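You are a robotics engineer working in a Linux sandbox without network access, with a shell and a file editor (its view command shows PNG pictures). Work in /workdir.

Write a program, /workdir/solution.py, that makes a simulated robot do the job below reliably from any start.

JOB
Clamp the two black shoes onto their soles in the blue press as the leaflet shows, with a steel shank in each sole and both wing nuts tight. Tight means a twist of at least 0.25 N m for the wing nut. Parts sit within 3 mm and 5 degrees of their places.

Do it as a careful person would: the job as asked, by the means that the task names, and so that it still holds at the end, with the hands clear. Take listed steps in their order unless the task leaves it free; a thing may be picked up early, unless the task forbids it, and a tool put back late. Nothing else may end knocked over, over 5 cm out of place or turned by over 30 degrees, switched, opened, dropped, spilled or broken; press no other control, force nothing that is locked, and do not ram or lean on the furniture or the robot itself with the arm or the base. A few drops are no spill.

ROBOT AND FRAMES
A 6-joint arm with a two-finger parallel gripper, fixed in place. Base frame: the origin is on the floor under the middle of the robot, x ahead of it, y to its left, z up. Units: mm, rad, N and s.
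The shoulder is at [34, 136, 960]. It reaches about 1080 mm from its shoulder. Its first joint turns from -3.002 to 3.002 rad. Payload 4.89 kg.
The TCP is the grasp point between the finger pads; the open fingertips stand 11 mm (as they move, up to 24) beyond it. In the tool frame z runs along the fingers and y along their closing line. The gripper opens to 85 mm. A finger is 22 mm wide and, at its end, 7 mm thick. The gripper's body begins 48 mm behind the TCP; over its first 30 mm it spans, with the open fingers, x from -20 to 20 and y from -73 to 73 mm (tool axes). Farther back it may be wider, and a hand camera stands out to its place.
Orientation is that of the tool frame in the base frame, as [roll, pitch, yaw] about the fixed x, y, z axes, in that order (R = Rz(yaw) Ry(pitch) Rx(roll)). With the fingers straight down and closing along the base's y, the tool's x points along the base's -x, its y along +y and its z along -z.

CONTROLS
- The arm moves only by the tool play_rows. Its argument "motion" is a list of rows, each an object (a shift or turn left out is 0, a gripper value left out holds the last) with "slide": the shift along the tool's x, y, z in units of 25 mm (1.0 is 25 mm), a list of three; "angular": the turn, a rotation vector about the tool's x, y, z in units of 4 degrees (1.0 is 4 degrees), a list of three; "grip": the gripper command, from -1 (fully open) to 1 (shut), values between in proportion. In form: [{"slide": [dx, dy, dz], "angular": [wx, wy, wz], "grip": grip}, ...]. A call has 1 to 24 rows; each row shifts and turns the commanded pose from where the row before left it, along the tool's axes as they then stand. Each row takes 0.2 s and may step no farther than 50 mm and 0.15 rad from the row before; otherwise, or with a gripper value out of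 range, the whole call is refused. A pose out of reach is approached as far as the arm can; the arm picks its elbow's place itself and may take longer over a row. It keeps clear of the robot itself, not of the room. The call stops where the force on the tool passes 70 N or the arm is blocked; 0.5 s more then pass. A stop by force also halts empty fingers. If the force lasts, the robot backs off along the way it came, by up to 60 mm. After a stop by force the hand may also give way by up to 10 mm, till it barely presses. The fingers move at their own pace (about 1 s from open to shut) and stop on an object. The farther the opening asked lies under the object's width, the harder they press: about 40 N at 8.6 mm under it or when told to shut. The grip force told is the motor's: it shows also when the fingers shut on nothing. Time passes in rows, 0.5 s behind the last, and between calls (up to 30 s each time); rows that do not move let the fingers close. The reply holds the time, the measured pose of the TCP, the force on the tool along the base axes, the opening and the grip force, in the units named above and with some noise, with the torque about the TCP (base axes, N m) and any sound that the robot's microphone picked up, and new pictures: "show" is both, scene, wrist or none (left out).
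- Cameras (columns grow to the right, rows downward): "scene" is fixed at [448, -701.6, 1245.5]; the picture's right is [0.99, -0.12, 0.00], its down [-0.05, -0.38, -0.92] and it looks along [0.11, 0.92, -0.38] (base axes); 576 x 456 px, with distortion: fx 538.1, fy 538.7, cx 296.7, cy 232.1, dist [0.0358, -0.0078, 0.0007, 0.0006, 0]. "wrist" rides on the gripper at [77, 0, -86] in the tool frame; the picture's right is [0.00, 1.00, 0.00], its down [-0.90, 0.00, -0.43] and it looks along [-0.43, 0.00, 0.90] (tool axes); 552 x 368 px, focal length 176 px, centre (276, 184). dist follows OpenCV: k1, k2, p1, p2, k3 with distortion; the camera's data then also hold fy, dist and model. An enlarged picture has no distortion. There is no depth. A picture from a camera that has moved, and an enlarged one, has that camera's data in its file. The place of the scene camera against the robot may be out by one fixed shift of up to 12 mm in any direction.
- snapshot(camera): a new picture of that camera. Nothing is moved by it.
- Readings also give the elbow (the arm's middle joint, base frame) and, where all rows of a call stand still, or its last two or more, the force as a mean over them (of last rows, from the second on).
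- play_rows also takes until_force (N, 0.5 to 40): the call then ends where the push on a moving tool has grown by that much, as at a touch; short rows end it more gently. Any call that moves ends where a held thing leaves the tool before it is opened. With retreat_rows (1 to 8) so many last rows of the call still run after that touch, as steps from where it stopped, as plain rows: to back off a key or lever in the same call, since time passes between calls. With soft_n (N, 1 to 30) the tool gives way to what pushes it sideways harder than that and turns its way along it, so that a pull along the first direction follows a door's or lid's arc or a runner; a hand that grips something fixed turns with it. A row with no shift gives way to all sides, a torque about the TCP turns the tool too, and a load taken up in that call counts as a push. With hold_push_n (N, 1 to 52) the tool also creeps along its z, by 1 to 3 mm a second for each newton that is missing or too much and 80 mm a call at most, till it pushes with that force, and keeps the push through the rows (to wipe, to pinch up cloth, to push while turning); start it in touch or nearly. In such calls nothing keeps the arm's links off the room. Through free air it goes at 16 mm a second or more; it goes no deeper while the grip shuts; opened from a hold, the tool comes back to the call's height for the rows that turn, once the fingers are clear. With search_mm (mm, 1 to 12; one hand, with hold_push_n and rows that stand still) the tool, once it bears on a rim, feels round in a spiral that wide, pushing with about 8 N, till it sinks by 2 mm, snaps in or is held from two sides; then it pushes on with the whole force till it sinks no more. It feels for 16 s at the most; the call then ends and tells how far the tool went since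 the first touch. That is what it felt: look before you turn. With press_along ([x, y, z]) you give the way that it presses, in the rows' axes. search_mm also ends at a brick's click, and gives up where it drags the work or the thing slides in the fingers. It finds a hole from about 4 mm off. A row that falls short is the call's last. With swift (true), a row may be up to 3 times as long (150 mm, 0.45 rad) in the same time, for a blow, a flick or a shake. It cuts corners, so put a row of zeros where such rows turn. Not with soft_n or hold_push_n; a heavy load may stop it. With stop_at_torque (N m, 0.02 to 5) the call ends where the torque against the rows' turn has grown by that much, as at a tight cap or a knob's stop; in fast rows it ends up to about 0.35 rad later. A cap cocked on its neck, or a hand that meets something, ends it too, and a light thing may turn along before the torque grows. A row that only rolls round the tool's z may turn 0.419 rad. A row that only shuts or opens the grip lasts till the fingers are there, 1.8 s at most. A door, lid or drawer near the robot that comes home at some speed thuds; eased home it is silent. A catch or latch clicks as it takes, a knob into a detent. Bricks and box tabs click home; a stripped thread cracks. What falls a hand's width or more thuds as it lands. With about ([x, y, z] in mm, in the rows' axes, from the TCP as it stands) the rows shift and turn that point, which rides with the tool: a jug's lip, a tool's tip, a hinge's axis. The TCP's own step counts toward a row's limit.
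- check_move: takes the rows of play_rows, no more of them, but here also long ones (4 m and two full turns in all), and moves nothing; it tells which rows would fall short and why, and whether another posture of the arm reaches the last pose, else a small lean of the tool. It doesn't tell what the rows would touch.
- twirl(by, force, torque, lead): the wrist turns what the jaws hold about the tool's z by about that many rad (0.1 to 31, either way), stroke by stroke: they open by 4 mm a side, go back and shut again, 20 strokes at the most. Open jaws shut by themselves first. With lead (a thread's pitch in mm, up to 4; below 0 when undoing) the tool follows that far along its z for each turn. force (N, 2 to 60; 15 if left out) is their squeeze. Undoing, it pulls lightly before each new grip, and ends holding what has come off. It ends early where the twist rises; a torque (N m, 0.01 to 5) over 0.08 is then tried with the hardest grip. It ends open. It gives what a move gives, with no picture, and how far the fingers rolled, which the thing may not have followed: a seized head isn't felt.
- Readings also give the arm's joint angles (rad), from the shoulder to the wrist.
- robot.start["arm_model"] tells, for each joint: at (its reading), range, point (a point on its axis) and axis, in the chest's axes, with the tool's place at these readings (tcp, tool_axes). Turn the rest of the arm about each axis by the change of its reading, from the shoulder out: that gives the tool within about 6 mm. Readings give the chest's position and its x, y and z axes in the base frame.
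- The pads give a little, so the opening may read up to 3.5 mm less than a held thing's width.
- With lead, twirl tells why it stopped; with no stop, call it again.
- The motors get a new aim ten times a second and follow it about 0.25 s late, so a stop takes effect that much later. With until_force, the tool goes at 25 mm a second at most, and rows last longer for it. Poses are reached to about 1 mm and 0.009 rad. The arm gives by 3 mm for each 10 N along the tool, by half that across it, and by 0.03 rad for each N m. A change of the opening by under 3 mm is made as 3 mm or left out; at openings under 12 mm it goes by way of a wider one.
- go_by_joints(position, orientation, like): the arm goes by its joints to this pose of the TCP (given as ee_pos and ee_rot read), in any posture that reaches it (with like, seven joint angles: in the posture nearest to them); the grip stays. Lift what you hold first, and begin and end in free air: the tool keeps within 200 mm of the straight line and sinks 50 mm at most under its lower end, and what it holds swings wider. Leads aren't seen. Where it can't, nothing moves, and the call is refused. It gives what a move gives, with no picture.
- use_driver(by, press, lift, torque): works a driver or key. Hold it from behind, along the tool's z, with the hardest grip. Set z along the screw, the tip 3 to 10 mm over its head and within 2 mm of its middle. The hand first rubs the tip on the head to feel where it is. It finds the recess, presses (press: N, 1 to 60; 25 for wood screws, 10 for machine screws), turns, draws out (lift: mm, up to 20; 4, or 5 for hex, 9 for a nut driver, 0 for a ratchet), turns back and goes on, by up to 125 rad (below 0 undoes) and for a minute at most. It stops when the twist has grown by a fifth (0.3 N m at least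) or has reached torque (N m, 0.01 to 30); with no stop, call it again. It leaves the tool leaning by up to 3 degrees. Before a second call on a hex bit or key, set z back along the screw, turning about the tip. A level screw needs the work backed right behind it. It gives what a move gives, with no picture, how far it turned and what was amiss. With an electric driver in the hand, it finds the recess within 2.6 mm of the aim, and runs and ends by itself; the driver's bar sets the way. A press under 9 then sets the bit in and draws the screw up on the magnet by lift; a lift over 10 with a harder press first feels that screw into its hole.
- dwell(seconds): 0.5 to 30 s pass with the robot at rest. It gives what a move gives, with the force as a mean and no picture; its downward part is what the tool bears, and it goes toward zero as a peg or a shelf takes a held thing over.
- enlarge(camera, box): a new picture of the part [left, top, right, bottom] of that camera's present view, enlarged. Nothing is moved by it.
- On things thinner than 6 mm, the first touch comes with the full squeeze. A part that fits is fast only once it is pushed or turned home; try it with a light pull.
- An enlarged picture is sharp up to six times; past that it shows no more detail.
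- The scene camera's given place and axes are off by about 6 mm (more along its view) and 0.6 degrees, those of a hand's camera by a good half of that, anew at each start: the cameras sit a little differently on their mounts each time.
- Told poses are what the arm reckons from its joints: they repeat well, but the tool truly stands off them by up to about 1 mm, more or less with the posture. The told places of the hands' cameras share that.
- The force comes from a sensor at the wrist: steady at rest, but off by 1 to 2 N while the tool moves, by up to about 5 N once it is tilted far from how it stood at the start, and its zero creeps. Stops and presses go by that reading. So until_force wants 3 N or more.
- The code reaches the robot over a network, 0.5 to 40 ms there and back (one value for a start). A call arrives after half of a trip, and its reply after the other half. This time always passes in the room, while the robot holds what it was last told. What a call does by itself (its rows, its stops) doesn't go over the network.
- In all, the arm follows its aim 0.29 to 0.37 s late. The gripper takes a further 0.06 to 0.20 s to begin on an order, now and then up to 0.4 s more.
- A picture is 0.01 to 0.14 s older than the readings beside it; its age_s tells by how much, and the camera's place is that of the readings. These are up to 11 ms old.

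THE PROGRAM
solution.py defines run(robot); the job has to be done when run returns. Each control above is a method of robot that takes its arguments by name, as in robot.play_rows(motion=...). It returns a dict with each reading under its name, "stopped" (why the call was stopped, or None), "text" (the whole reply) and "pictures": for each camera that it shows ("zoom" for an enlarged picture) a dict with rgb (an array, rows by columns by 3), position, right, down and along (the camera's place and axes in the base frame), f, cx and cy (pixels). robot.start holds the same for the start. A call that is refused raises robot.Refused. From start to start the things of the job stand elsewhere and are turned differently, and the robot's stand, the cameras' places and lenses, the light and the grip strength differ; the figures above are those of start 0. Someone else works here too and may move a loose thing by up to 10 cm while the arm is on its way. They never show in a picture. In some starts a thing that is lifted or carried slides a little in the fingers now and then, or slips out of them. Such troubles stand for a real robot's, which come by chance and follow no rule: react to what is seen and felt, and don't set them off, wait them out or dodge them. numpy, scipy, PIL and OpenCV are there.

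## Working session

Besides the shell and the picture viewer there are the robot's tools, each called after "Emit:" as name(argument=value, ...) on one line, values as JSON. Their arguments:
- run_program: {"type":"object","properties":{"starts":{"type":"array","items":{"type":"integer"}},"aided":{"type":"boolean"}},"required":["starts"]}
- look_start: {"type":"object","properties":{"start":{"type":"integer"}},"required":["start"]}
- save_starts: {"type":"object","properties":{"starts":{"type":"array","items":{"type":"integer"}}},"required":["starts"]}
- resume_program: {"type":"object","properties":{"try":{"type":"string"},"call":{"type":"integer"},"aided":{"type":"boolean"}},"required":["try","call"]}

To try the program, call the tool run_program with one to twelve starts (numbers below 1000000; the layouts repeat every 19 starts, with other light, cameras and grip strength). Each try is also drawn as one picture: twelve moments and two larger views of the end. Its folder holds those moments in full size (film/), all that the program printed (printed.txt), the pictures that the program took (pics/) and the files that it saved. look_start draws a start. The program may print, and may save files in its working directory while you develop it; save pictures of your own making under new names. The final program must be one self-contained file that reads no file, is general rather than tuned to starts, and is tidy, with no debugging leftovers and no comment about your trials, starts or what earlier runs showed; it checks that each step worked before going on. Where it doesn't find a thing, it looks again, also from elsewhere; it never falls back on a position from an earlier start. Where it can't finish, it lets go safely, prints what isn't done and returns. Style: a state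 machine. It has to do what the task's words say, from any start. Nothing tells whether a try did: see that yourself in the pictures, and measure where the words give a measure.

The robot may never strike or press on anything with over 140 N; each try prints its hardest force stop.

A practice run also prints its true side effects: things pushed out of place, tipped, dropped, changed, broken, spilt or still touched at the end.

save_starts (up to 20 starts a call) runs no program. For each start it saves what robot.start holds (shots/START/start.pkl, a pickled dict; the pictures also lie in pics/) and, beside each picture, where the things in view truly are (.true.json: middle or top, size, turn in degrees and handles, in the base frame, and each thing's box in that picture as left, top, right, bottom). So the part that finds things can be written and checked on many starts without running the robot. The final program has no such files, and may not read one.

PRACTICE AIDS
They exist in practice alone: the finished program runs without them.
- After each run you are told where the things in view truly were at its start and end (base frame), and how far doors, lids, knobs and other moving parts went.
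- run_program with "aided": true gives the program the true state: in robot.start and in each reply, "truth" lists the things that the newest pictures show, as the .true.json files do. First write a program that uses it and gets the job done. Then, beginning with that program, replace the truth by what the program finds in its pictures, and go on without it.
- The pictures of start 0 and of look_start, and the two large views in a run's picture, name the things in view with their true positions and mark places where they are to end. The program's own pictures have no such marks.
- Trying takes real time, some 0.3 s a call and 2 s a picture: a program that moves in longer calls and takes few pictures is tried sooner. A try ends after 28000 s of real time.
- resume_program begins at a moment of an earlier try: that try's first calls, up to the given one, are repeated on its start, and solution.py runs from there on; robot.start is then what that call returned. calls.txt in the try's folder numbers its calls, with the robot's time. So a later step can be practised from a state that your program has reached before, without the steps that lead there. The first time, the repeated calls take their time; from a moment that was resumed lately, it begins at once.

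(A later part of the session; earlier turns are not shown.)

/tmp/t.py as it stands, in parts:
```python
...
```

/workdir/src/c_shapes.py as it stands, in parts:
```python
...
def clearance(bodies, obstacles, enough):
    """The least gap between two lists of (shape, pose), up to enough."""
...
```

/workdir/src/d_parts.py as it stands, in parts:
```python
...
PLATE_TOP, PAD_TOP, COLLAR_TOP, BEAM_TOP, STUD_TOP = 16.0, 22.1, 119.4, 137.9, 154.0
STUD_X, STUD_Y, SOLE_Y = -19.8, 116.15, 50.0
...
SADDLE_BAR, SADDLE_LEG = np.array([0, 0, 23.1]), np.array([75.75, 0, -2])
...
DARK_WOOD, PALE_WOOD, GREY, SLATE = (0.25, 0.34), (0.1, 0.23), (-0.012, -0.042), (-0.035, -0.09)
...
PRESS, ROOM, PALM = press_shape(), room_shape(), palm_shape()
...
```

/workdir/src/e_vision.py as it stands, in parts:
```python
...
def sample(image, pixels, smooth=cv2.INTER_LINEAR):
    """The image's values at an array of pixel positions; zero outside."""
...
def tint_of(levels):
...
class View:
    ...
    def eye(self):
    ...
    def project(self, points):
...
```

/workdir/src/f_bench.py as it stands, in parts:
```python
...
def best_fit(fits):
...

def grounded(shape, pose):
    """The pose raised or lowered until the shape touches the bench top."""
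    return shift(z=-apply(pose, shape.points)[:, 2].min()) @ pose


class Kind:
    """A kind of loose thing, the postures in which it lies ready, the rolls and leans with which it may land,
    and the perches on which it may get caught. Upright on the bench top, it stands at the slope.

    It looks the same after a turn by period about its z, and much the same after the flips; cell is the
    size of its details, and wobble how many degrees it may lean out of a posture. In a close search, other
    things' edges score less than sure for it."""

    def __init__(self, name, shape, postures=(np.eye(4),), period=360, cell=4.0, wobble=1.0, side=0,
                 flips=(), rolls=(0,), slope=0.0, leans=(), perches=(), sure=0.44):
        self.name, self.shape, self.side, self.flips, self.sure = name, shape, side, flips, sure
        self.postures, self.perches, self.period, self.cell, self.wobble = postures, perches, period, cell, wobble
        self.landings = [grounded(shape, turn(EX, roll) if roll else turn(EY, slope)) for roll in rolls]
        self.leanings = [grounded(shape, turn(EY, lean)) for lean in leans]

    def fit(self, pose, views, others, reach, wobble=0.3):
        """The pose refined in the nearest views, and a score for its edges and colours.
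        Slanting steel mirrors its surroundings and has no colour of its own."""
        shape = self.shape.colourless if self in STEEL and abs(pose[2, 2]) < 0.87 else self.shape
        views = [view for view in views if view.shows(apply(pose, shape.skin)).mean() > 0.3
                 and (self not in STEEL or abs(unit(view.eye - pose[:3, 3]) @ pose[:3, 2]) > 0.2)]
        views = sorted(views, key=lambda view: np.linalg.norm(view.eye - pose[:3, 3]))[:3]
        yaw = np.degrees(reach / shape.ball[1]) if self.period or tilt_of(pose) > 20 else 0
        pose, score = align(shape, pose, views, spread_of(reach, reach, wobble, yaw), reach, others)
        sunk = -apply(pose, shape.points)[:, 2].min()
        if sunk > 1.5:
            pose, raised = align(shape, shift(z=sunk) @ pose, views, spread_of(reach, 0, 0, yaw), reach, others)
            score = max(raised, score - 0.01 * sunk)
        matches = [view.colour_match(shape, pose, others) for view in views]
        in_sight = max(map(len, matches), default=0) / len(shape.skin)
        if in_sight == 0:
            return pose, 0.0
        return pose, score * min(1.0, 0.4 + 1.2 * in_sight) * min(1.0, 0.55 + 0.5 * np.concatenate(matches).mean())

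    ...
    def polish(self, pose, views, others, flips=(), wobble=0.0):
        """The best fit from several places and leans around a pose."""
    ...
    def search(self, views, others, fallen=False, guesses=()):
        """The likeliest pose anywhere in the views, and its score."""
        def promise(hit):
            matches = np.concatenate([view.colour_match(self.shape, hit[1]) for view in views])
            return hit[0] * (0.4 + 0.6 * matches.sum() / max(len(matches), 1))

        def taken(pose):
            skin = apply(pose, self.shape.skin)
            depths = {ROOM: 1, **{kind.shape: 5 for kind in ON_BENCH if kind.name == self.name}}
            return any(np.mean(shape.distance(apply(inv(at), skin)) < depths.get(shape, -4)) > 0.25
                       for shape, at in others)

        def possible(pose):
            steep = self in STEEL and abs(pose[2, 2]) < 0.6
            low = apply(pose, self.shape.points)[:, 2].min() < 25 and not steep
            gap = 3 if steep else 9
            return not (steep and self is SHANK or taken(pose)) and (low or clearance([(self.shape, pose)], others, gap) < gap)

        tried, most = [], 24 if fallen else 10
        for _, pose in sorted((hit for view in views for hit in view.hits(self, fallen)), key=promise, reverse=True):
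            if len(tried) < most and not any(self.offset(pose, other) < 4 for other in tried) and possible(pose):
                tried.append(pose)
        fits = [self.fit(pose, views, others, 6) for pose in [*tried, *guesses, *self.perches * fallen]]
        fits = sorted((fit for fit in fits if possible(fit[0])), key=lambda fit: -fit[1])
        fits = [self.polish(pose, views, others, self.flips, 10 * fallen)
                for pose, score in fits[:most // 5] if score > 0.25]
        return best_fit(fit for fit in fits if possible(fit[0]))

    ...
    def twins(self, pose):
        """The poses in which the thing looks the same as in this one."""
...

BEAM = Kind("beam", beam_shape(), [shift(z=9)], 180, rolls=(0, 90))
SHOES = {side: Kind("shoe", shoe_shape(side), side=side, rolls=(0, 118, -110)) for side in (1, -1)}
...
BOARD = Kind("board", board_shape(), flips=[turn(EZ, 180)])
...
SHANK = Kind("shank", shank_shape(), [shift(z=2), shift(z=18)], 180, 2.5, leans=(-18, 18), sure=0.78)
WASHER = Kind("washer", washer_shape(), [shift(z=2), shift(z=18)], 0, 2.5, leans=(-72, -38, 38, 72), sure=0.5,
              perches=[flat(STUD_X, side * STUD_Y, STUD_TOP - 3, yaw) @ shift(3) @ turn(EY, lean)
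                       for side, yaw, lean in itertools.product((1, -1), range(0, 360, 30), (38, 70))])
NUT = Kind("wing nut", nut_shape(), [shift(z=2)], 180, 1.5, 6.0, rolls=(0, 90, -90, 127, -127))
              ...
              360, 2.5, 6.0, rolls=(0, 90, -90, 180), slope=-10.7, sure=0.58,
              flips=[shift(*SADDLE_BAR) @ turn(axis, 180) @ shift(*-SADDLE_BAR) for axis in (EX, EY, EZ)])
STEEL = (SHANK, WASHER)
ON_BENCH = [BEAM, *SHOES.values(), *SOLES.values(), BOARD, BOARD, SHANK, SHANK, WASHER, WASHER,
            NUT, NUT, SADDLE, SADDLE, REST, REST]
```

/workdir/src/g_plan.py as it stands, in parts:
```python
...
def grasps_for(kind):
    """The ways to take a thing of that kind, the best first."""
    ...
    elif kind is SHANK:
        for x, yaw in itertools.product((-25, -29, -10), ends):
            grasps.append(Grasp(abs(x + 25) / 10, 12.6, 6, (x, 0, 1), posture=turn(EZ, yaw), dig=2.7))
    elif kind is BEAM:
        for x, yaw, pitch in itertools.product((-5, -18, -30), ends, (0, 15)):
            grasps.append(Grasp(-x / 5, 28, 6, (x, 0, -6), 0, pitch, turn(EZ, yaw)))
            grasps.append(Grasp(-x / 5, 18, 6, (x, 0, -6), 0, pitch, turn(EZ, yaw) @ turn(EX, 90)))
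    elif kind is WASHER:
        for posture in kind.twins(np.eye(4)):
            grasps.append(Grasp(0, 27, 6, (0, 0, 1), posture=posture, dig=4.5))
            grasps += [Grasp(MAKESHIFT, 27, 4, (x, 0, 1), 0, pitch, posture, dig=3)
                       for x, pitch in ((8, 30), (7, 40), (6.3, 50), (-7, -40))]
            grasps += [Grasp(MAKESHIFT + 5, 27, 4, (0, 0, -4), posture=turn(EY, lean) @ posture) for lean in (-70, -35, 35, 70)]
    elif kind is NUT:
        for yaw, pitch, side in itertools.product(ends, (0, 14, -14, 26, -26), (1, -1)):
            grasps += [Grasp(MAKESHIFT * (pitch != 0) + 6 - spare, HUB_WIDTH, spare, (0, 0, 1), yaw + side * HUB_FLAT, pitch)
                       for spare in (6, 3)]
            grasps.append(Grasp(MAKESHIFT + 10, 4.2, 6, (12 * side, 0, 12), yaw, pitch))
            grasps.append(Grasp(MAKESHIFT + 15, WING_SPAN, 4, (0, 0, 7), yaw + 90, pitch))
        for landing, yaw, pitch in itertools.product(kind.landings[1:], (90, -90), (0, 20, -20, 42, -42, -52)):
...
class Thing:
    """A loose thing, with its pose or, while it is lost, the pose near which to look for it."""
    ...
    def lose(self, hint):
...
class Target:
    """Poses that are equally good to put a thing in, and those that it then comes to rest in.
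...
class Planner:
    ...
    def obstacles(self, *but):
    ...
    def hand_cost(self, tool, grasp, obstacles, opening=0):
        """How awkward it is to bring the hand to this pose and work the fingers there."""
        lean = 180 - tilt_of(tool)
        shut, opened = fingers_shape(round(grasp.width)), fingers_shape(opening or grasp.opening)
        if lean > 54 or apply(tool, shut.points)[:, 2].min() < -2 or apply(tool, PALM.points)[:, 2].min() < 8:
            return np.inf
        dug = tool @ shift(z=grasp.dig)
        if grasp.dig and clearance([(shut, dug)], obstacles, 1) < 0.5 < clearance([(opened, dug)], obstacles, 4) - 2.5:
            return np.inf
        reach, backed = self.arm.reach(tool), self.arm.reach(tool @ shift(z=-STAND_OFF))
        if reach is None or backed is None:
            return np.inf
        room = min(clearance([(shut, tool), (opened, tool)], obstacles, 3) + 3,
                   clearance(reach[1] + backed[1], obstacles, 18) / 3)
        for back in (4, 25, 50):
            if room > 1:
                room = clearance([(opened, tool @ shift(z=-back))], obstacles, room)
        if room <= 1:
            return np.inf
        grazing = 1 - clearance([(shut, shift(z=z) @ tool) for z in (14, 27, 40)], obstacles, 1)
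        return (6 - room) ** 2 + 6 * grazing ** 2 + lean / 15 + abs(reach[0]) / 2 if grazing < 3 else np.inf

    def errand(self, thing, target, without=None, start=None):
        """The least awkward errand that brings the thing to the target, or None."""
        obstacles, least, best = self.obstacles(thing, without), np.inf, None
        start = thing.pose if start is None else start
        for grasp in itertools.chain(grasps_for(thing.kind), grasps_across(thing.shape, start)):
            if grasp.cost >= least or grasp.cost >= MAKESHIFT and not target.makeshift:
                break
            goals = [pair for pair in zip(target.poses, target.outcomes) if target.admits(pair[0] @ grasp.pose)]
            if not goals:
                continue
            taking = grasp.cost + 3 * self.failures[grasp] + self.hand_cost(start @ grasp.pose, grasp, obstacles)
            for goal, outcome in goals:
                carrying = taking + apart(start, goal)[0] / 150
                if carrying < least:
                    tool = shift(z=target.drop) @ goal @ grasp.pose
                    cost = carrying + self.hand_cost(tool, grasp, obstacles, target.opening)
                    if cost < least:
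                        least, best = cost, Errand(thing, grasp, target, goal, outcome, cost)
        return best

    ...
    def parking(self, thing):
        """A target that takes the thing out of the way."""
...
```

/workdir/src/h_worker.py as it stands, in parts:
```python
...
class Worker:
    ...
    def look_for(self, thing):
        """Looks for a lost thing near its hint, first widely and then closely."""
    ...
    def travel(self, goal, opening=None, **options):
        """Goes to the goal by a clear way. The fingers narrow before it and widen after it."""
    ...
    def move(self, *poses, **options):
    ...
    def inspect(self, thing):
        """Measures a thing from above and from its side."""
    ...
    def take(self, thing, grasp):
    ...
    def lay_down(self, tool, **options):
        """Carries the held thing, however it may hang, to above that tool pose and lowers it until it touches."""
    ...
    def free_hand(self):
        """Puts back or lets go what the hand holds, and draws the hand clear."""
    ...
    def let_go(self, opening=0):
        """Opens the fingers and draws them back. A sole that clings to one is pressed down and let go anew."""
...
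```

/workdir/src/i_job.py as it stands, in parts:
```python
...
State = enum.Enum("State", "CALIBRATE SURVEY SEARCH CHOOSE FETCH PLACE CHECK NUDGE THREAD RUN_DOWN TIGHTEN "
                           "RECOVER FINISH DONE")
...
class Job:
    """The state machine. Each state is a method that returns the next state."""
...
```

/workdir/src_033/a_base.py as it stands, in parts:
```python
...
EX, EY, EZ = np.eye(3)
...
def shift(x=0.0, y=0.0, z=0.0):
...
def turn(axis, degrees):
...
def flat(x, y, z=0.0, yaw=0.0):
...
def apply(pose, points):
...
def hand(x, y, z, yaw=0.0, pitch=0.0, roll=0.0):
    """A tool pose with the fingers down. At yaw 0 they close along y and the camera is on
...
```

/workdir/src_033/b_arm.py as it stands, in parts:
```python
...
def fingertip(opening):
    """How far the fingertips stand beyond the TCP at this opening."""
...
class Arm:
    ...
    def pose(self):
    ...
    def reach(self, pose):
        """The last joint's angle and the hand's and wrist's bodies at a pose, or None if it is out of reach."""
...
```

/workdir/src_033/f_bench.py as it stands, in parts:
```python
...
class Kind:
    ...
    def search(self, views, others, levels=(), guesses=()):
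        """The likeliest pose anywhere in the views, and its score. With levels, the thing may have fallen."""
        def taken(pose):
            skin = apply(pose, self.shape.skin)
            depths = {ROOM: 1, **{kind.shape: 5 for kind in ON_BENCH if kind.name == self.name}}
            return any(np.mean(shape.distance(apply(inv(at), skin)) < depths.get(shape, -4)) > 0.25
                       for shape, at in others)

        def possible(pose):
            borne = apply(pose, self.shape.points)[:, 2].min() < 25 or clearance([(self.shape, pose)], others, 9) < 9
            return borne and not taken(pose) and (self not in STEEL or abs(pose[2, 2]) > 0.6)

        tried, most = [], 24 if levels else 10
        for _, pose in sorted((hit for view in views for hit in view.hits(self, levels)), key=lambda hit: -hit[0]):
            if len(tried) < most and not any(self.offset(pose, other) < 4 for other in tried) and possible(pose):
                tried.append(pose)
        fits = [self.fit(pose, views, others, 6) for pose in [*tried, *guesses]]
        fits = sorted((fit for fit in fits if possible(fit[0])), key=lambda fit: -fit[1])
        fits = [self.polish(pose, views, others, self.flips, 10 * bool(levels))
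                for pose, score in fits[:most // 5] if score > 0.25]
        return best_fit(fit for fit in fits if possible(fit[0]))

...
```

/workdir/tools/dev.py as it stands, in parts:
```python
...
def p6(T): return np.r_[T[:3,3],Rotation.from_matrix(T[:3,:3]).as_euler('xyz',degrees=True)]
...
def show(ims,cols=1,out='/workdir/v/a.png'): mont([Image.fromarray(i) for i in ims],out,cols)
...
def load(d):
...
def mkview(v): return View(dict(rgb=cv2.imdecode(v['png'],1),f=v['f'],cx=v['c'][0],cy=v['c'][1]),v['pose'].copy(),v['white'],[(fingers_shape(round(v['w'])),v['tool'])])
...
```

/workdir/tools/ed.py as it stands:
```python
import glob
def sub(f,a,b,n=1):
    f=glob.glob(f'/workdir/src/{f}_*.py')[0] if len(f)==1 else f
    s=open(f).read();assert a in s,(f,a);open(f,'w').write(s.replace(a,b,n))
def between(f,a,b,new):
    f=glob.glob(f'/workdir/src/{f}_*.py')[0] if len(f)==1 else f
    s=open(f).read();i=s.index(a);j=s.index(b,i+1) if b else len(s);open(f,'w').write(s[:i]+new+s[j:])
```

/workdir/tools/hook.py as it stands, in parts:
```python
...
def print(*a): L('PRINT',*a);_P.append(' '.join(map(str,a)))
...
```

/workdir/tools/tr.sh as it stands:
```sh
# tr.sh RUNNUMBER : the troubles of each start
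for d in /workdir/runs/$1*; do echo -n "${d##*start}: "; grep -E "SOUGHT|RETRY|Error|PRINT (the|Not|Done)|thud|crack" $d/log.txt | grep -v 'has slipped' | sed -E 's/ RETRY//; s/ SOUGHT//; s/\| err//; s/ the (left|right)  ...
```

View /workdir/v/a.png

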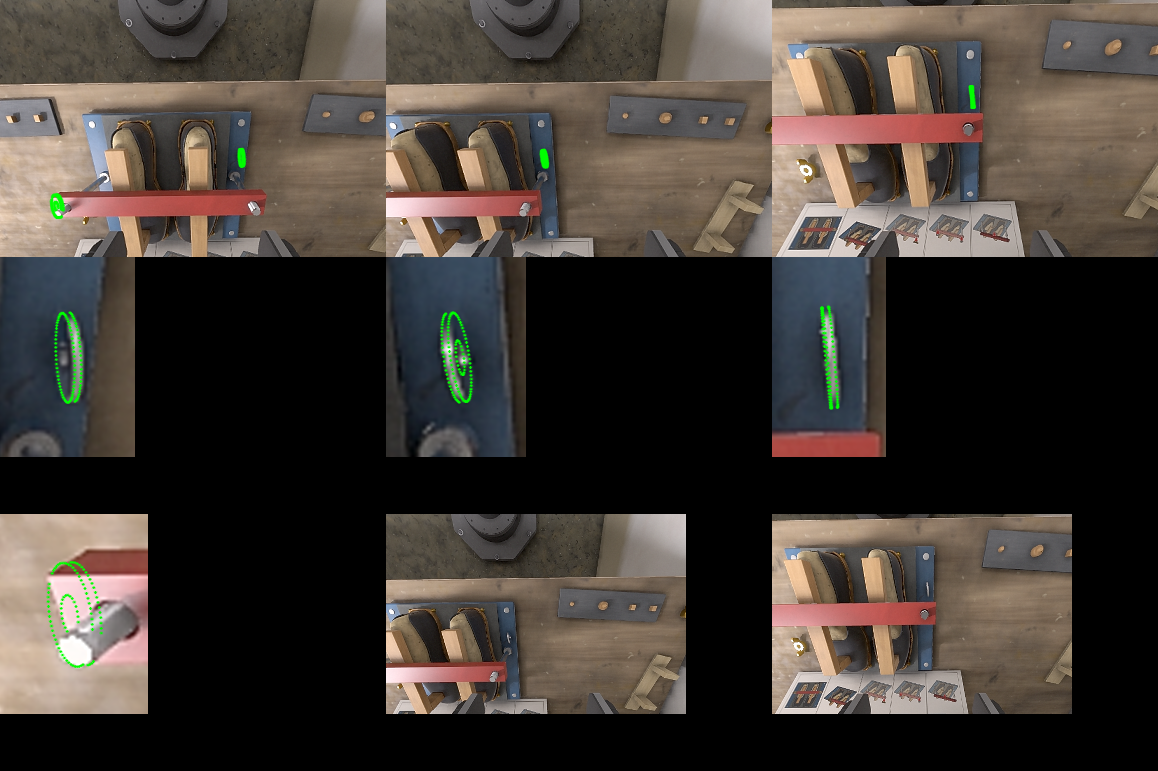

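```bash
cd /workdir; cat > /tmp/t2.py <<'E'
exec(open('/workdir/tools/dev.py').read())
k=WASHER
for run,sets in (('034_start245',[(198,199),(212,213),(217,218),(195,196,197)]),('033_start232',[(156,157)]),('034_start242',[(197,198,199),(223,224,225)])):
  V,F=load(run)
  for ids in sets:
    others=[(PRESS,np.eye(4)),(ROOM,np.eye(4))]+[(kk.shape,p) for kk,p in zip(ON_BENCH,V[ids[0]]['things']) if p is not None]
    vs=[mkview(V[i]) for i in ids]
    fits=sorted([k.fit(p,vs,others,3) for p in k.perches if p[1,3]*V[ids[0]]['tool'][1,3]>0],key=lambda f:-f[1])
    p,s=best_fit(k.polish(f[0],vs,others,(),10) for f in fits[:3]);print(run,ids,round(fits[0][1],2),p6(fits[0][0]).round(),p6(p).round(),round(s,2))
E
python3 /tmp/t2.py; bash tools/lg.sh 034_start245 322 470 125 | grep -E "search|NEWPOS|CHAOS|settle"
```

```text
034_start245 (198, 199) 0.48 [ -14. -118.  145.    0.   70.   79.] [ -14. -118.  144.  -12.   70.   65.] 0.48
034_start245 (212, 213) 0.39 [-25. 122. 151.   0.  70. 134.] [-24. 126. 151. -13.  63.  19.] 0.69
034_start245 (217, 218) 0.36 [-24. 119. 148.  -0.  70. 129.] [-24. 113. 148.  48.  58. -78.] 0.37
034_start245 (195, 196, 197) 0.45 [ -20.  116.  141.   -0.   70. -164.] [ -21.  117.  137.    2.    4. -154.] 0.53
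033_start232 (156, 157) 0.84 [ -22. -120.  154.    0.   70. -120.] [ -22. -120.  153.    0.   70. -120.] 0.84
034_start242 (197, 198, 199) 0.42 [-21. 117. 142.   0.  69. 144.] [-21. 117. 142.  14.  65. 159.] 0.52
034_start242 (223, 224, 225) 0.41 [-21. 117. 141.   0.  70. 147.] [-21. 117. 157. -29.  67. -89.] 0.43
322 play 19.1 57.4 156.7 -0.1 0.0 -0.1 w 0.0 ff 22.0 F [-0.1 -0. -0.1] M [0.01, 0.01, 0] CHAOS: the held thing left the tool
335 #128 search saddle v [76] 2.1 104.2 57.3 -18.8 18.4 -178.7 s=0.65 | err [-0. 23.2 -2.1] -179.7 tilt 49
341 #129 search saddle v [78] 12.0 104.4 58.0 -17.1 19.0 -179.0 s=0.55 | err [ 9.9 23.3 -1.4] 180.0 tilt 49
347 #131 settle shoe v [80] 0.6 -49.5 29.0 0 0.0 0.6 s=0.64 | err [-0.1 0.1 0. ] -0.4 tilt 0
352 #133 settle shoe v [82] -0.4 50.3 28.6 0.0 0 -0.4 s=0.65 | err [ 0.4 -0.1 -0.4] -0.4 tilt 0
373 #134 search saddle v [89] 0.2 77.0 64.3 -91.3 -18.7 0.7 s=0.61 | err [-1.9 -3.9 4.8] -0.3 tilt 49
382 #135 search saddle v [92] -3.6 77.0 75.4 -106.5 -19.8 0.9 s=0.50 | err [-5.7 -3.9 15.9] -0.1 tilt 49
388 #136 search saddle v [94] 20.3 101.9 57.5 -11.3 18.8 -179.0 s=0.55 | err [18.2 20.9 -1.9] 179.9 tilt 49
409 #137 search saddle v [101] -10.8 -480.3 37.4 175.0 4.0 -5.6 s=0.57 | err [-23.2 -1.3 -0.2] -0.7 tilt 0
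418 #138 search saddle v [104] 35.8 -480.4 31.7 -179.3 -0.4 175.0 s=0.46 | err [23.4 -1.4 -5.8] 179.9 tilt 0
424 #139 search saddle v [106] 38.4 -482.0 31.7 179.3 -0.4 174.7 s=0.46 | err [26.1 -3. -5.9] 179.7 tilt 0
445 #140 search saddle v [113] 3.7 96.8 55.0 -3.4 -23.4 0.2 s=0.49 | err [ 1.5 15.8 -4.3] -0.8 tilt 49
454 #141 search saddle v [116] 1.9 80.9 58.6 45.8 18.7 -179.0 s=0.81 | err [-0.2 -0. -0.8] 180.0 tilt 49
460 #142 search saddle v [118] 1.6 80.9 59.4 -46.2 -19.1 1.0 s=0.84 | err [-0.5 -0.1 -0. ] 0 tilt 49
466 #144 settle rest v [120] 80.1 481.0 1.3 0 0.0 -13.3 s=0.83 | err [-0.1 -1. 0.6] -0.3 tilt 0
469 #146 settle saddle v [121] 2.7 80.7 56.4 -41.8 -15.8 -2.2 s=0.92 | err [ 0.6 -0.2 -3. ] -3.3 tilt 49
```

```bash
cd /workdir; cat > /tmp/e5.py <<'E'
exec(open('/workdir/tools/ed.py').read())
sub('f','''    It looks the same after a turn by period about its z, and much the same after the flips; cell is the
    size of its details, and wobble how many degrees it may lean out of a posture. In a close search, other
    things' edges score less than sure for it."""''','''    It looks the same after a turn by period about its z, and much the same after the flips or, if it has fallen,
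    the tumbles; cell is the size of its details, and wobble how many degrees it may lean out of a posture.
    In a close search, other things' edges score less than sure for it."""''')
sub('f','flips=(), rolls=(0,), slope','flips=(), tumbles=(), rolls=(0,), slope')
sub('f','''        self.name, self.shape, self.side, self.flips, self.sure = name, shape, side, flips, sure
''','''        self.name, self.shape, self.side, self.sure = name, shape, side, sure
        self.flips, self.tumbles = flips, tumbles or flips
''')
sub('f','''        Slanting steel mirrors its surroundings and has no colour of its own."""
        shape = self.shape.colourless if self in STEEL and abs(pose[2, 2]) < 0.87 else self.shape
''','''        Steel that leans on a stud mirrors the beam, and has no colour of its own."""
        mirroring = self in STEEL and abs(pose[2, 2]) < 0.87 and pose[2, 3] > BEAM_TOP + 6
        shape = self.shape.colourless if mirroring else self.shape
''')
sub('f','''for pose in [*tried, *guesses, *self.perches * fallen]]
''','''for pose in [*tried, *guesses]]
        fits += [fit for perch in self.perches * fallen if (fit := self.fit(perch, views, others, 3))[1] > 0.58]
''')
sub('f','self.polish(pose, views, others, self.flips, 10 * fallen)','self.polish(pose, views, others, self.tumbles if fallen else self.flips, 10 * fallen)')
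between('f','        def possible(pose):','        tried, most','''        def possible(pose):
            borne = apply(pose, self.shape.points)[:, 2].min() < 25 or clearance([(self.shape, pose)], others, 9) < 9
            on_edge = self in STEEL and abs(pose[2, 2]) < 0.6 and pose[2, 3] < BEAM_TOP
            return borne and not on_edge and not taken(pose)

''')
sub('f','leans=(-72, -38, 38, 72)','leans=(-35, 35)')
sub('f','range(0, 360, 30), (38, 70))','range(0, 360, 20), (35, 55, 70))')
sub('f','''def grounded(''','''def tumbled(core, step):
    """Ways to turn a bar end for end, and to roll it in such steps about the x axis through the core."""
    return [shift(*core) @ turn(EZ, yaw) @ turn(EX, roll) @ shift(*-core)
            for yaw in (0, 180) for roll in range(0, 360, step)][1:]


def grounded(''')
sub('f','flips=[shift(*SADDLE_BAR) @ turn(axis, 180) @ shift(*-SADDLE_BAR) for axis in (EX, EY, EZ)])','flips=tumbled(SADDLE_BAR, 180), tumbles=tumbled(SADDLE_BAR, 30))')
sub('f','180, rolls=(0, 90))','180, rolls=(0, 90), tumbles=[turn(EX, roll) for roll in range(30, 180, 30)])')
sub('g','''        room = min(clearance([(shut, tool), (opened, tool)], obstacles, 3) + 3,
                   clearance(reach[1] + backed[1], obstacles, 18) / 3)
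''','''        pinch = 3 - clearance([(shut, tool), (opened, tool)], obstacles, 3)
        room = min(6 - pinch, clearance(reach[1] + backed[1], obstacles, 18) / 3)
''')
sub('g','''        return (6 - room) ** 2 + 6 * grazing ** 2 + lean / 15 + abs(reach[0]) / 2 if grazing < 3 else np.inf
''','''        if grazing >= 3:
            return np.inf
        return (6 - room) ** 2 + grasp.dig * pinch ** 2 + 6 * grazing ** 2 + lean / 15 + abs(reach[0]) / 2
''')
sub('g','3 * self.failures[grasp]','8 * self.failures[grasp]')
sub('g','''        for posture in kind.twins(np.eye(4)):
''','''        for posture in (turn(EZ, yaw) for yaw in range(0, 360, 15)):
''')
E
python3 /tmp/e5.py; export OMP_NUM_THREADS=1 OPENBLAS_NUM_THREADS=1; time python3 tools/lf.py washer,beam,saddle
```

```text
030_214_129_saddle e101 s0.41 then e54 [ -2 -49  89] 0
033_225_163_saddle e18 s0.49 then e18 [  43 -447   49] 98
034_245_195_washer e208 s0.52 then e274 [-54 124  28] 90
beam 6 / 6 6.4s; saddle 28 / 30 20.1s; washer 12 / 13 4.6s; 
real	6m5.761s
user	11m40.212s
sys	0m0.742s
```

```bash
cd /workdir; export OMP_NUM_THREADS=1 OPENBLAS_NUM_THREADS=1; sed -i 's/^for P in \[.*/for P in [shift(-2,-150,1),shift(5,-151,1),shift(-20,-150,0),shift(-20,-85,138),shift(-54,-120,16),shift(12,-120,16),shift(5,-122,16)]:/' /tmp/t.py; timeout 550 python3 /tmp/t.py
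```

```text
[  -2. -150.    1.    0.    0.    0.] washer 151 [  -2. -158.   27.    0.   40.  -90.] [  40. -180.    0.    0.    0.    0.] 27 46
[   5. -151.    1.    0.    0.    0.] washer 136 [   5. -159.   27.    0.   40.  -90.] [  40. -180.    0.    0.    0.    0.] 27 37
[ -20. -150.    0.    0.    0.    0.] washer 172 [ -20. -158.   26.    0.   40.  -90.] [ -20. -220.    0.    0.    0.    0.] 27 42
[-20. -85. 138.   0.   0.   0.] washer 11 [-20. -85. 163.  -0.   0. -45.] [ -20. -116.  138.    0.    0.    0.] 27 1
[ -54. -120.   16.    0.    0.    0.] washer 131 [ -58. -127.   42.    0.   40. -120.] [ -20. -220.    0.    0.    0.    0.] 27 38
[  12. -120.   16.    0.    0.    0.] washer 150 [  16. -127.   42.    0.   40.  -60.] [  60. -180.    0.    0.    0.    0.] 27 40
[   5. -122.   16.    0.    0.    0.] washer 139 [  11. -128.   42.    0.   40.  -45.] [  40. -180.    0.    0.    0.    0.] 27 34
```

```bash
cd /workdir; python3 - <<'E'
exec(open('/workdir/tools/ed.py').read())
sub('g','((8, 30), (7, 40), (6.3, 50), (-7, -40))','((8, 30), (7, 40), (-7, -40), (-6.3, -50))')
E
cat > /tmp/x1.py <<'E'
def _exp(j):
    w=j.worker;th=[t for t in j.things if t.kind is WASHER][0];sg=np.sign(th.pose[1,3])
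    fake=Thing(BOARD);fake.shape=BEAM.shape;fake.pose=flat(STUD_X,0,BEAM_TOP-9,90)
    for P in [shift(20,sg*150.5,0),shift(-10,sg*150.5,0),shift(14,sg*120,16),shift(-54,sg*120,16)]:
        try:
            gs=[g for g in grasps_for(WASHER) if g.cost==0];ob=j.planner.obstacles(th)
            g=min(gs,key=lambda g:j.planner.hand_cost(th.pose@g.pose,g,ob))
            w.take(th,g)
            tool=shift(*P[:3,3])@turn(EX,-sg*22)@hand(0,0,0,0)@shift(z=-fingertip(27));tool=shift(z=6)@tool
            w.travel(shift(y=sg*20,z=50)@tool);w.arm.move(tool,step=3,until_force=6);th.pose=P;w.let_go();w.inspect(th)
            j.things.append(fake)
            try:
                e=j.planner.errand(th,Target([flat(-60,sg*200,0,y) for y in range(0,360,30)]+j.planner.parking(th).poses[3:],makeshift=True))
                w.take(th,e.grasp)
            finally: j.things.remove(fake)
            w.lay_down(e.goal@e.grasp.pose);th.pose=e.outcome;w.let_go();w.inspect(th);print('the exp ok',P[:3,3])
        except (Retry,AttributeError) as r:
            print('the exp failed',r)
            with contextlib.suppress(Retry): w.free_hand()
            th.lose(P);w.look_for(th)
    return State.DONE
Job.choose=_exp
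E
bash tools/mk.sh "$(cat /tmp/x1.py)" 2>&1| tail -1; python3 tools/lay.py 9 2>/dev/null | grep -iE "beam|washer"; for s in 240 241 242 243 244 245 246 247 248 249; do echo -n "$s: "; grep -m1 "search beam" runs/034_start$s/log.txt | awk '{printf "%s %s / ", $7,$8}'; grep -m1 "search washer" runs/034_start$s/log.txt | awk '{print $7,$8}'; done
```

```text
smoke ok
  left shoe [627, 451, 777] y0; left sole [643, 349, 746] y2; left hardware board [457, 429, 752] y-92; beam [555, 265, 749] y0; saddle [568, -417, 759] y-111 t90; saddle [678, 564, 757] y-16 t90; washer [451, -258, 759] y-92; washer [456, 411, 759] y-92; right shoe [627, -276, 777] y0; right sole [627, -170, 746] y0; shank [454, -174, 759] y-92; shank [459, 495, 759] y-92; wing nut [421, 55, 751] y-90; wing nut [700, -166, 757] y70
{('right gum cup sole', (227.0, 86.0, 12.0)), ('left gum cup sole', (227.0, 86.0, 12.0)), ('right black shoe without sole', (219.0, 78.0, 75.0)), ('left black shoe without sole', (219.0, 78.0, 75.0)), ('press beam', (262.0, 28.0, 18.0)), ('left hardware board', (220.0, 56.0, 24.0)), ('press washer', (26.0, 26.0, 2.0)), ('press saddle', (168.0, 24.0, 62.0)), ('steel shank', (76.0, 12.0, 3.0)), ('wing nut', (45.0, 20.0, 22.0))}
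240: -5.9 176.1 / -109.3 304.5
241: -5.7 176.1 / -116.3 -320.3
242: -5.4 175.8 / -105.2 323.1
243: -5.3 175.9 / -101.7 -286.7
244: -5.7 175.8 / -114.1 -313.4
245: -6.1 175.8 / -114.7 322.8
246: -18.2 172.2 / -119.1 -352.3
247: -21.2 179.6 / -99.8 306.8
248: -5.5 175.6 / -99.2 306.6
249: -5.5 175.9 / -111.2 300.2
```

Emit:
run_program(starts=[243,244], aided=true)

```text
start 243: the program ran to its end; ended at 310 s after 180 calls; force stops 0; side effects: none; picture: runs/035_start243/film.png
truly, at the start (base frame, mm): left gum cup sole middle [363.0, 642.0, 746.0], turned 45.0 degrees; left black shoe without sole middle [322.0, 744.0, 777.0], turned 44.0 degrees; press saddle middle [294.0, 834.0, 777.0], turned 45.0 degrees; steel shank middle [138.0, 630.0, 759.0], turned -42.0 degrees; press washer middle [200.0, 573.0, 759.0], turned -42.0 degrees; right gum cup sole middle [744.0, 288.0, 746.0], turned 45.0 degrees; right black shoe without sole middle [815.0, 213.0, 777.0], turned 45.0 degrees; press saddle middle [978.0, 197.0, 756.0], turned -139.0 degrees; steel shank middle [587.0, 211.0, 759.0], turned -47.0 degrees; press washer middle [644.0, 150.0, 759.0], turned -47.0 degrees; press beam middle [384.0, 545.0, 749.0], turned 45.0 degrees; wing nut middle [172.0, 726.0, 751.0], turned -157.0 degrees; wing nut middle [736.0, 301.0, 758.0], turned 129.0 degrees; left hardware board middle [186.0, 585.0, 752.0], turned -42.0 degrees
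truly, at the end (base frame, mm): left gum cup sole middle [363.0, 642.0, 746.0], turned 45.0 degrees; left black shoe without sole middle [322.0, 744.0, 777.0], turned 44.0 degrees; press saddle middle [294.0, 834.0, 777.0], turned 45.0 degrees; steel shank middle [138.0, 630.0, 759.0], turned -42.0 degrees; press washer middle [200.0, 574.0, 759.0], turned -44.0 degrees; right gum cup sole middle [744.0, 288.0, 746.0], turned 45.0 degrees; right black shoe without sole middle [815.0, 213.0, 777.0], turned 45.0 degrees; press saddle middle [978.0, 197.0, 756.0], turned -139.0 degrees; steel shank middle [587.0, 211.0, 759.0], turned -47.0 degrees; press washer middle [644.0, 150.0, 759.0], turned -47.0 degrees; press beam middle [384.0, 545.0, 749.0], turned 45.0 degrees; wing nut middle [172.0, 726.0, 751.0], turned -157.0 degrees; wing nut middle [736.0, 301.0, 758.0], turned 129.0 degrees; left hardware board middle [186.0, 585.0, 752.0], turned -42.0 degrees; left saddle rest middle [295.0, 834.0, 766.0], turned 45.0 degrees; leaflet middle [673.0, 585.0, 873.0], turned -45.0 degrees
truly, parts that move: far heel flap of the upper turns from 110 (shut) to 0 (open) degrees: -0 at the start, -0 to -0 on the way, -0 at the end; heel end flap of the upper turns from 110 (shut) to 0 (open) degrees: -0 at the start, -0 to -0 on the way, -0 at the end
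7 the exp failed 'NoneType' object has no attribute 'step'

start 244: the program ran to its end; ended at 305 s after 180 calls; force stops 0; side effects: none; picture: runs/035_start244/film.png
truly, at the start (base frame, mm): left gum cup sole middle [306.0, 581.0, 746.0], turned 45.0 degrees; left black shoe without sole middle [244.0, 678.0, 777.0], turned 44.0 degrees; press saddle middle [147.0, 751.0, 777.0], turned 53.0 degrees; steel shank middle [95.0, 560.0, 759.0], turned -45.0 degrees; press washer middle [155.0, 500.0, 759.0], turned -45.0 degrees; right gum cup sole middle [670.0, 217.0, 746.0], turned 45.0 degrees; right black shoe without sole middle [750.0, 139.0, 777.0], turned 44.0 degrees; press saddle middle [909.0, 128.0, 752.0], turned 31.0 degrees; steel shank middle [523.0, 110.0, 759.0], turned -45.0 degrees; press washer middle [583.0, 51.0, 759.0], turned -45.0 degrees; press beam middle [314.0, 474.0, 749.0], turned 45.0 degrees; wing nut middle [73.0, 512.0, 751.0], turned -57.0 degrees; wing nut middle [652.0, 137.0, 751.0], turned -135.0 degrees; leaflet middle [603.0, 514.0, 873.0], turned -45.0 degrees; left hardware board middle [142.0, 513.0, 752.0], turned -45.0 degrees
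truly, at the end (base frame, mm): left gum cup sole middle [306.0, 581.0, 746.0], turned 45.0 degrees; left black shoe without sole middle [244.0, 678.0, 777.0], turned 44.0 degrees; press saddle middle [147.0, 751.0, 777.0], turned 53.0 degrees; steel shank middle [95.0, 560.0, 759.0], turned -45.0 degrees; press washer middle [155.0, 501.0, 759.0], turned -46.0 degrees; right gum cup sole middle [670.0, 217.0, 746.0], turned 45.0 degrees; right black shoe without sole middle [750.0, 139.0, 777.0], turned 44.0 degrees; press saddle middle [909.0, 128.0, 752.0], turned 31.0 degrees; steel shank middle [523.0, 110.0, 759.0], turned -45.0 degrees; press washer middle [583.0, 51.0, 759.0], turned -45.0 degrees; press beam middle [314.0, 474.0, 749.0], turned 45.0 degrees; wing nut middle [73.0, 512.0, 751.0], turned -57.0 degrees; wing nut middle [652.0, 137.0, 751.0], turned -135.0 degrees; left hardware board middle [142.0, 513.0, 752.0], turned -45.0 degrees; left saddle rest middle [148.0, 752.0, 766.0], turned 53.0 degrees; leaflet middle [603.0, 514.0, 873.0], turned -45.0 degrees
truly, parts that move: heel end flap of the upper turns from 110 (shut) to 0 (open) degrees: -0 at the start, -0 to -0 on the way, -0 at the end; far heel flap of the upper turns from 110 (shut) to 0 (open) degrees: -0 at the start, -0 to -0 on the way, -0 at the end
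7 the exp failed 'NoneType' object has no attribute 'step'
```

```bash
cd /workdir; bash tools/tr.sh 035 | cut -c1-900; grep -h -E "TAKE" runs/035_*/log.txt | cut -c1-100
```

```text
243:  50 exp failed 'NoneType' object has no attribute 'step'; 72 washer [ 20 150 0] true ([-115, 327, 19], 0) found 0 [0.3 0.2 1.2] -0.0 ; 86 exp failed 'NoneType' object has no attribute 'step';108 washer [-10 150 0] true ([-115, 327, 19], 0) found 0 [ 0.2 -0.3 1.7] 0.0 ;122 exp failed 'NoneType' object has no attribute 'step';144 washer [ 14 120 16] true ([-115, 327, 19], 0) found 0 [0.7 0. 1.2] -0.0 ;158 exp failed 'NoneType' object has no attribute 'step';180 washer [-54 120 16] true ([-115, 327, 19], 0) found 0 [0.1 0.2 1.3] 0.0 ;
244:  50 exp failed 'NoneType' object has no attribute 'step'; 72 washer [ 20 150 0] true ([-99, 306, 20], 0) found 2 [-0.6 0.2 1.8] -0.0 ; 86 exp failed 'NoneType' object has no attribute 'step';108 washer [-10 150 0] true ([-99, 306, 20], 0) found 0 [-0.1 0.4 0.6] -0.0 ;122 exp failed 'NoneType' object has no attribute 'step';144 washer [ 14 120 16] true ([-99, 307, 20], 0) found 0 [-0.2 0. 0.2] 0.0 ;158 exp failed 'NoneType' object has no attribute 'step';180 washer [-54 120 16] true ([-99, 307, 20], 0) found 1 [-0.2 -0. 1.1] 0.0 ;
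 36 TAKE washer -115.8 326.3 19.2 -0.2 -0.1 0.0 tool -115.8 326.4 44.2 -0.3 -0.0 15.0 w 27 cpu 53
 72 TAKE washer -115.1 326.9 18.9 -0.2 -0.1 71.9 tool -115.1 326.9 43.8 0.0 -0.2 11.9 w 27 cpu 62
108 TAKE washer -115.2 326.4 19.3 0.1 0.1 0.0 tool -115.1 326.3 44.3 0.1 0.1 15.0 w 27 cpu 71
144 TAKE washer -114.7 326.7 18.8 -0.4 -0.2 68.8 tool -114.9 326.7 43.8 -0.2 -0.4 23.8 w 27 cpu 80
 36 TAKE washer -100.0 306.7 19.0 -0.1 0.0 -0.0 tool -100.0 306.7 44.0 -0.0 0.1 15.0 w 27 cpu 50
 72 TAKE washer -100.1 306.6 20.3 1.6 1.0 53.6 tool -99.2 306.5 45.3 0.9 1.7 23.6 w 27 cpu 60
108 TAKE washer -99.6 306.8 19.1 0.1 -0.1 51.0 tool -99.6 306.8 44.1 0.1 -0.0 21.0 w 27 cpu 68
144 TAKE washer -99.0 307.2 18.7 -0.1 -0.2 127.1 tool -99.0 307.1 43.7 0.2 -0.1 22.1 w 27 cpu 77
```

```bash
cd /workdir; sed -i 's/^    w=j.worker;th/    _J[0]=j;w=j.worker;th/' /tmp/x1.py; bash tools/mk.sh "$(cat /tmp/x1.py)" 2>&1| tail -1; bash tools/lg.sh 033_start232 612 626 125
```

```text
smoke ok
613 #166 settle washer v [141] -19.9 116.2 138.0 0.0 0 -30.0 s=0.69 | err [-0.4 0. -0.5] 0 tilt 0
613 == CHOOSE cpu 194 
613 == CHOOSE cpu 194 
613 == FETCH cpu 195 
613 TAKE washer -103.4 -367.0 19.5 -0.3 -0.5 0.0 tool -103.6 -366.9 44.5 0.2 -0.5 -60.0 w 27 cpu 195
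616 #168 settle washer v [142] -103.5 -366.7 20.1 0 0 0 s=0.69 | err [-0.6 0.2 1.6] 0.0 tilt 0
617 play -103.8 -366.5 115.1 0.4 -0.7 -60.0 w 39.3 ff 0.0 F [ 0.2 -0.1 1.2] M [0.03, 0.03, 0] 
618 play uf10 -103.2 -366.9 70.2 0.2 -0.2 -60.0 w 39.3 ff 0.1 F [ 0.7 -0.1 1.7] M [0.01, 0.09, 0] 
620 #169 settle washer v [143] -103.5 -366.4 20.7 -0.1 -3.0 0.0 s=0.69 | err [-0.6 0.5 2.3] 0.0 tilt 0
621 play uf6 -104.5 -366.1 41.4 2.5 -1.7 -60.1 w 39.3 ff 0.0 F [0.4 0.5 1.6] M [-0.08, 0.04, -0.01] 
623 #170 settle washer v [144] -103.3 -366.7 20.0 -0.4 -3.8 0.0 s=0.65 | err [-0.4 0.2 1.5] 0 tilt 0
624 NEWPOS right hardware board [-110.7 -354.9 12.5] -92 0
624 play -103.4 -367.3 48.7 2.7 -1.9 -60.1 w 2.3 ff 32.5 F [ 0.5 1.1 10.9] M [0.14, 0.03, -0.01] 
625 NEWPOS press washer [ -90.2 -361.2 9.5] -36 180
625 play -103.4 -367.3 49.0 2.7 -1.9 -60.1 w 38.9 ff 0.0 F [0.3 0.1 1.4] M [0, 0.04, -0.01] 
625 RETRY the fingers missed the washer
625 PRINT FETCH: the fingers missed the washer
625 == RECOVER cpu 196 
```

Emit:
run_program(starts=[241,246], aided=true)

```text
start 241: the program ran to its end; ended at 139 s after 78 calls; force stops 0; side effects: none; picture: runs/036_start241/film.png
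truly, at the start (base frame, mm): left gum cup sole middle [376.0, 652.0, 746.0], turned 45.0 degrees; left black shoe without sole middle [352.0, 777.0, 777.0], turned 41.0 degrees; press saddle middle [188.0, 792.0, 756.0], turned -134.0 degrees; steel shank middle [145.0, 620.0, 759.0], turned -43.0 degrees; press washer middle [206.0, 562.0, 759.0], turned -43.0 degrees; right gum cup sole middle [748.0, 288.0, 746.0], turned 44.0 degrees; right black shoe without sole middle [868.0, 261.0, 777.0], turned 44.0 degrees; press saddle middle [876.0, 115.0, 777.0], turned 57.0 degrees; steel shank middle [601.0, 178.0, 759.0], turned -48.0 degrees; press washer middle [657.0, 116.0, 759.0], turned -48.0 degrees; press beam middle [384.0, 545.0, 749.0], turned 45.0 degrees; wing nut middle [354.0, 651.0, 757.0], turned 18.0 degrees; wing nut middle [622.0, 257.0, 751.0], turned -21.0 degrees; right hardware board middle [645.0, 129.0, 752.0], turned -48.0 degrees; right saddle rest middle [876.0, 116.0, 766.0], turned 57.0 degrees; far heel flap of the upper middle [934.0, -32.0, 806.0], turned to -0.0 degrees (shut 110.0, open 0.0)
truly, at the end (base frame, mm): left gum cup sole middle [376.0, 652.0, 746.0], turned 45.0 degrees; left black shoe without sole middle [352.0, 777.0, 777.0], turned 41.0 degrees; press saddle middle [188.0, 792.0, 756.0], turned -134.0 degrees; steel shank middle [145.0, 620.0, 759.0], turned -43.0 degrees; press washer middle [416.0, 548.0, 751.0], turned -83.0 degrees; right gum cup sole middle [748.0, 288.0, 746.0], turned 44.0 degrees; right black shoe without sole middle [868.0, 261.0, 777.0], turned 44.0 degrees; press saddle middle [876.0, 115.0, 777.0], turned 57.0 degrees; steel shank middle [601.0, 178.0, 759.0], turned -48.0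 degrees; press washer middle [657.0, 116.0, 759.0], turned -48.0 degrees; press beam middle [384.0, 545.0, 749.0], turned 45.0 degrees; wing nut middle [354.0, 651.0, 757.0], turned 18.0 degrees; wing nut middle [622.0, 257.0, 751.0], turned -21.0 degrees; leaflet middle [673.0, 585.0, 873.0], turned -45.0 degrees; left hardware board middle [193.0, 574.0, 752.0], turned -43.0 degrees; right hardware board middle [645.0, 129.0, 752.0], turned -48.0 degrees
truly, parts that move: far heel flap of the upper turns from 110 (shut) to 0 (open) degrees: -0 at the start, -0 to -0 on the way, -0 at the end; heel end flap of the upper turns from 110 (shut) to 0 (open) degrees: -0 at the start, -0 to -0 on the way, -0 at the end
5 es not have enough dimensions (has 0, gufunc core with signature (n?,k),(k,m?)->(n?,m?) requires 1)

start 246: the program ran to its end; ended at 138 s after 78 calls; force stops 0; side effects: none; picture: runs/036_start246/film.png
truly, at the start (base frame, mm): left gum cup sole middle [376.0, 584.0, 746.0], turned 45.0 degrees; left black shoe without sole middle [301.0, 656.0, 777.0], turned 45.0 degrees; press saddle middle [248.0, 767.0, 752.0], turned -176.0 degrees; steel shank middle [146.0, 563.0, 759.0], turned -43.0 degrees; press washer middle [207.0, 505.0, 759.0], turned -43.0 degrees; right gum cup sole middle [740.0, 217.0, 746.0], turned 45.0 degrees; right black shoe without sole middle [815.0, 142.0, 777.0], turned 45.0 degrees; press saddle middle [982.0, 99.0, 753.0], turned -134.0 degrees; steel shank middle [616.0, 78.0, 759.0], turned -44.0 degrees; press washer middle [677.0, 20.0, 759.0], turned -44.0 degrees; press beam middle [378.0, 463.0, 749.0], turned 45.0 degrees; wing nut middle [74.0, 660.0, 751.0], turned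 10.0 degrees; wing nut middle [479.0, 155.0, 751.0], turned 86.0 degrees; left hardware board middle [194.0, 518.0, 752.0], turned -43.0 degrees; left saddle rest middle [219.0, 693.0, 766.0], turned 45.0 degrees
truly, at the end (base frame, mm): left gum cup sole middle [376.0, 584.0, 746.0], turned 45.0 degrees; left black shoe without sole middle [301.0, 656.0, 777.0], turned 45.0 degrees; press saddle middle [248.0, 767.0, 752.0], turned -176.0 degrees; steel shank middle [146.0, 563.0, 759.0], turned -43.0 degrees; press washer middle [423.0, 472.0, 747.0], turned 160.0 degrees; right gum cup sole middle [740.0, 217.0, 746.0], turned 45.0 degrees; right black shoe without sole middle [815.0, 142.0, 777.0], turned 45.0 degrees; press saddle middle [982.0, 99.0, 753.0], turned -134.0 degrees; steel shank middle [616.0, 78.0, 759.0], turned -44.0 degrees; press washer middle [677.0, 20.0, 759.0], turned -44.0 degrees; press beam middle [378.0, 463.0, 749.0], turned 45.0 degrees; wing nut middle [74.0, 660.0, 751.0], turned 10.0 degrees; wing nut middle [479.0, 155.0, 751.0], turned 86.0 degrees; leaflet middle [673.0, 514.0, 873.0], turned -45.0 degrees; left hardware board middle [194.0, 518.0, 752.0], turned -43.0 degrees; left saddle rest middle [219.0, 693.0, 766.0], turned 45.0 degrees
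truly, parts that move: far heel flap of the upper turns from 110 (shut) to 0 (open) degrees: -0 at the start, -0 to -0 on the way, -0 at the end; near heel flap of the upper turns from 110 (shut) to 0 (open) degrees: -0 at the start, -0 to -0 on the way, -0 at the end; heel end flap of the upper turns from 110 (shut) to 0 (open) degrees: -0 at the start, -0 to -0 on the way, -0 at the end
5 es not have enough dimensions (has 0, gufunc core with signature (n?,k),(k,m?)->(n?,m?) requires 1)
```

```bash
cd /workdir; bash tools/tr.sh 036 | cut -c1-900; grep -h -E "TAKE" runs/036_*/log.txt | cut -c1-90
```

```text
241:  61 washer is not where it should be; 61 exp failed washer is not where it should be; 78 washer [ 20 150 0] true ([18, 155, 11], 58) NOT FOUND;ValueError: matmul: Input operand 0 does not have enough dimensions (has 0, gufunc core with signatu;
246:  61 washer is not where it should be; 61 exp failed washer is not where it should be; 78 washer [ 20 150 0] true ([20, 147, 7], 150) NOT FOUND;ValueError: matmul: Input operand 0 does not have enough dimensions (has 0, gufunc core with signatu;
 36 TAKE washer -120.1 314.4 18.9 -0.1 -0.0 0.0 tool -120.1 314.4 43.9 -0.1 0.0 15.0 w 27 
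 36 TAKE washer -108.8 323.4 19.2 -0.1 0.0 -0.0 tool -108.8 323.5 44.2 -0.1 0.1 15.0 w 27 
```

```bash
cd /workdir; python3 tools/mkcases.py 036; cat > /tmp/t2.py <<'E'
exec(open('/workdir/tools/dev.py').read())
ims=[]
for f in sorted(glob.glob('cases/036*washer.pkl')):
  si,V,th,tr,T=pickle.load(open(f,'rb'));k=WASHER
  others=[(PRESS,np.eye(4)),(ROOM,np.eye(4))]+[(kk.shape,p) for kk,p in zip(ON_BENCH,th) if p is not None]
  vs=[mkview(v) for v in V]
  for tints in ((GREY,),()):
    k.shape.tints=tints
    fits=[k.fit(flat(*tr[0][0],yaw)@turn(EY,min(tr[0][1],180-tr[0][1])),vs,others,3) for yaw in range(0,360,15)]
    p,s=k.polish(best_fit(fits)[0],vs,others,(),10);print(p6(p),s,[tint_of(sample(v.levels,v.project(apply(p,k.shape.skin)))).mean(0)-v.white for v in vs])
  for v in vs:
    c=v.project(p[:3,3]).astype(int);ims.append(cv2.resize(np.pad(v.rgb,((40,40),(40,40),(0,0)))[c[1]:c[1]+80,c[0]:c[0]+80].astype(np.uint8),None,fx=2.2,fy=2.2,interpolation=cv2.INTER_CUBIC))
show(ims,6)
E
python3 /tmp/t2.py
```

```text
Counter({'washer': 2})
[ 18.45 157.11  11.9   -2.98  58.42 -94.47] 0.3912110862117807 [array([-0.13, -0.23], dtype=float32), array([ 0.07, -0.02], dtype=float32), array([-0.03, -0.15], dtype=float32)]
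[ 18.44 157.12  11.9   -2.62  58.35 -93.97] 0.8209540439651978 [array([-0.13, -0.23], dtype=float32), array([ 0.07, -0.02], dtype=float32), array([-0.03, -0.15], dtype=float32)]
[ 19.31 147.34   7.08   0.08  30.19  91.86] 0.3654563000579454 [array([ 0.48, -0.04], dtype=float32), array([ 0.21, -0.04], dtype=float32), array([ 0.2 , -0.05], dtype=float32)]
[ 19.3  147.34   7.18   0.06  30.22  91.83] 0.8873341367349393 [array([ 0.48, -0.04], dtype=float32), array([ 0.21, -0.04], dtype=float32), array([ 0.2 , -0.05], dtype=float32)]
```

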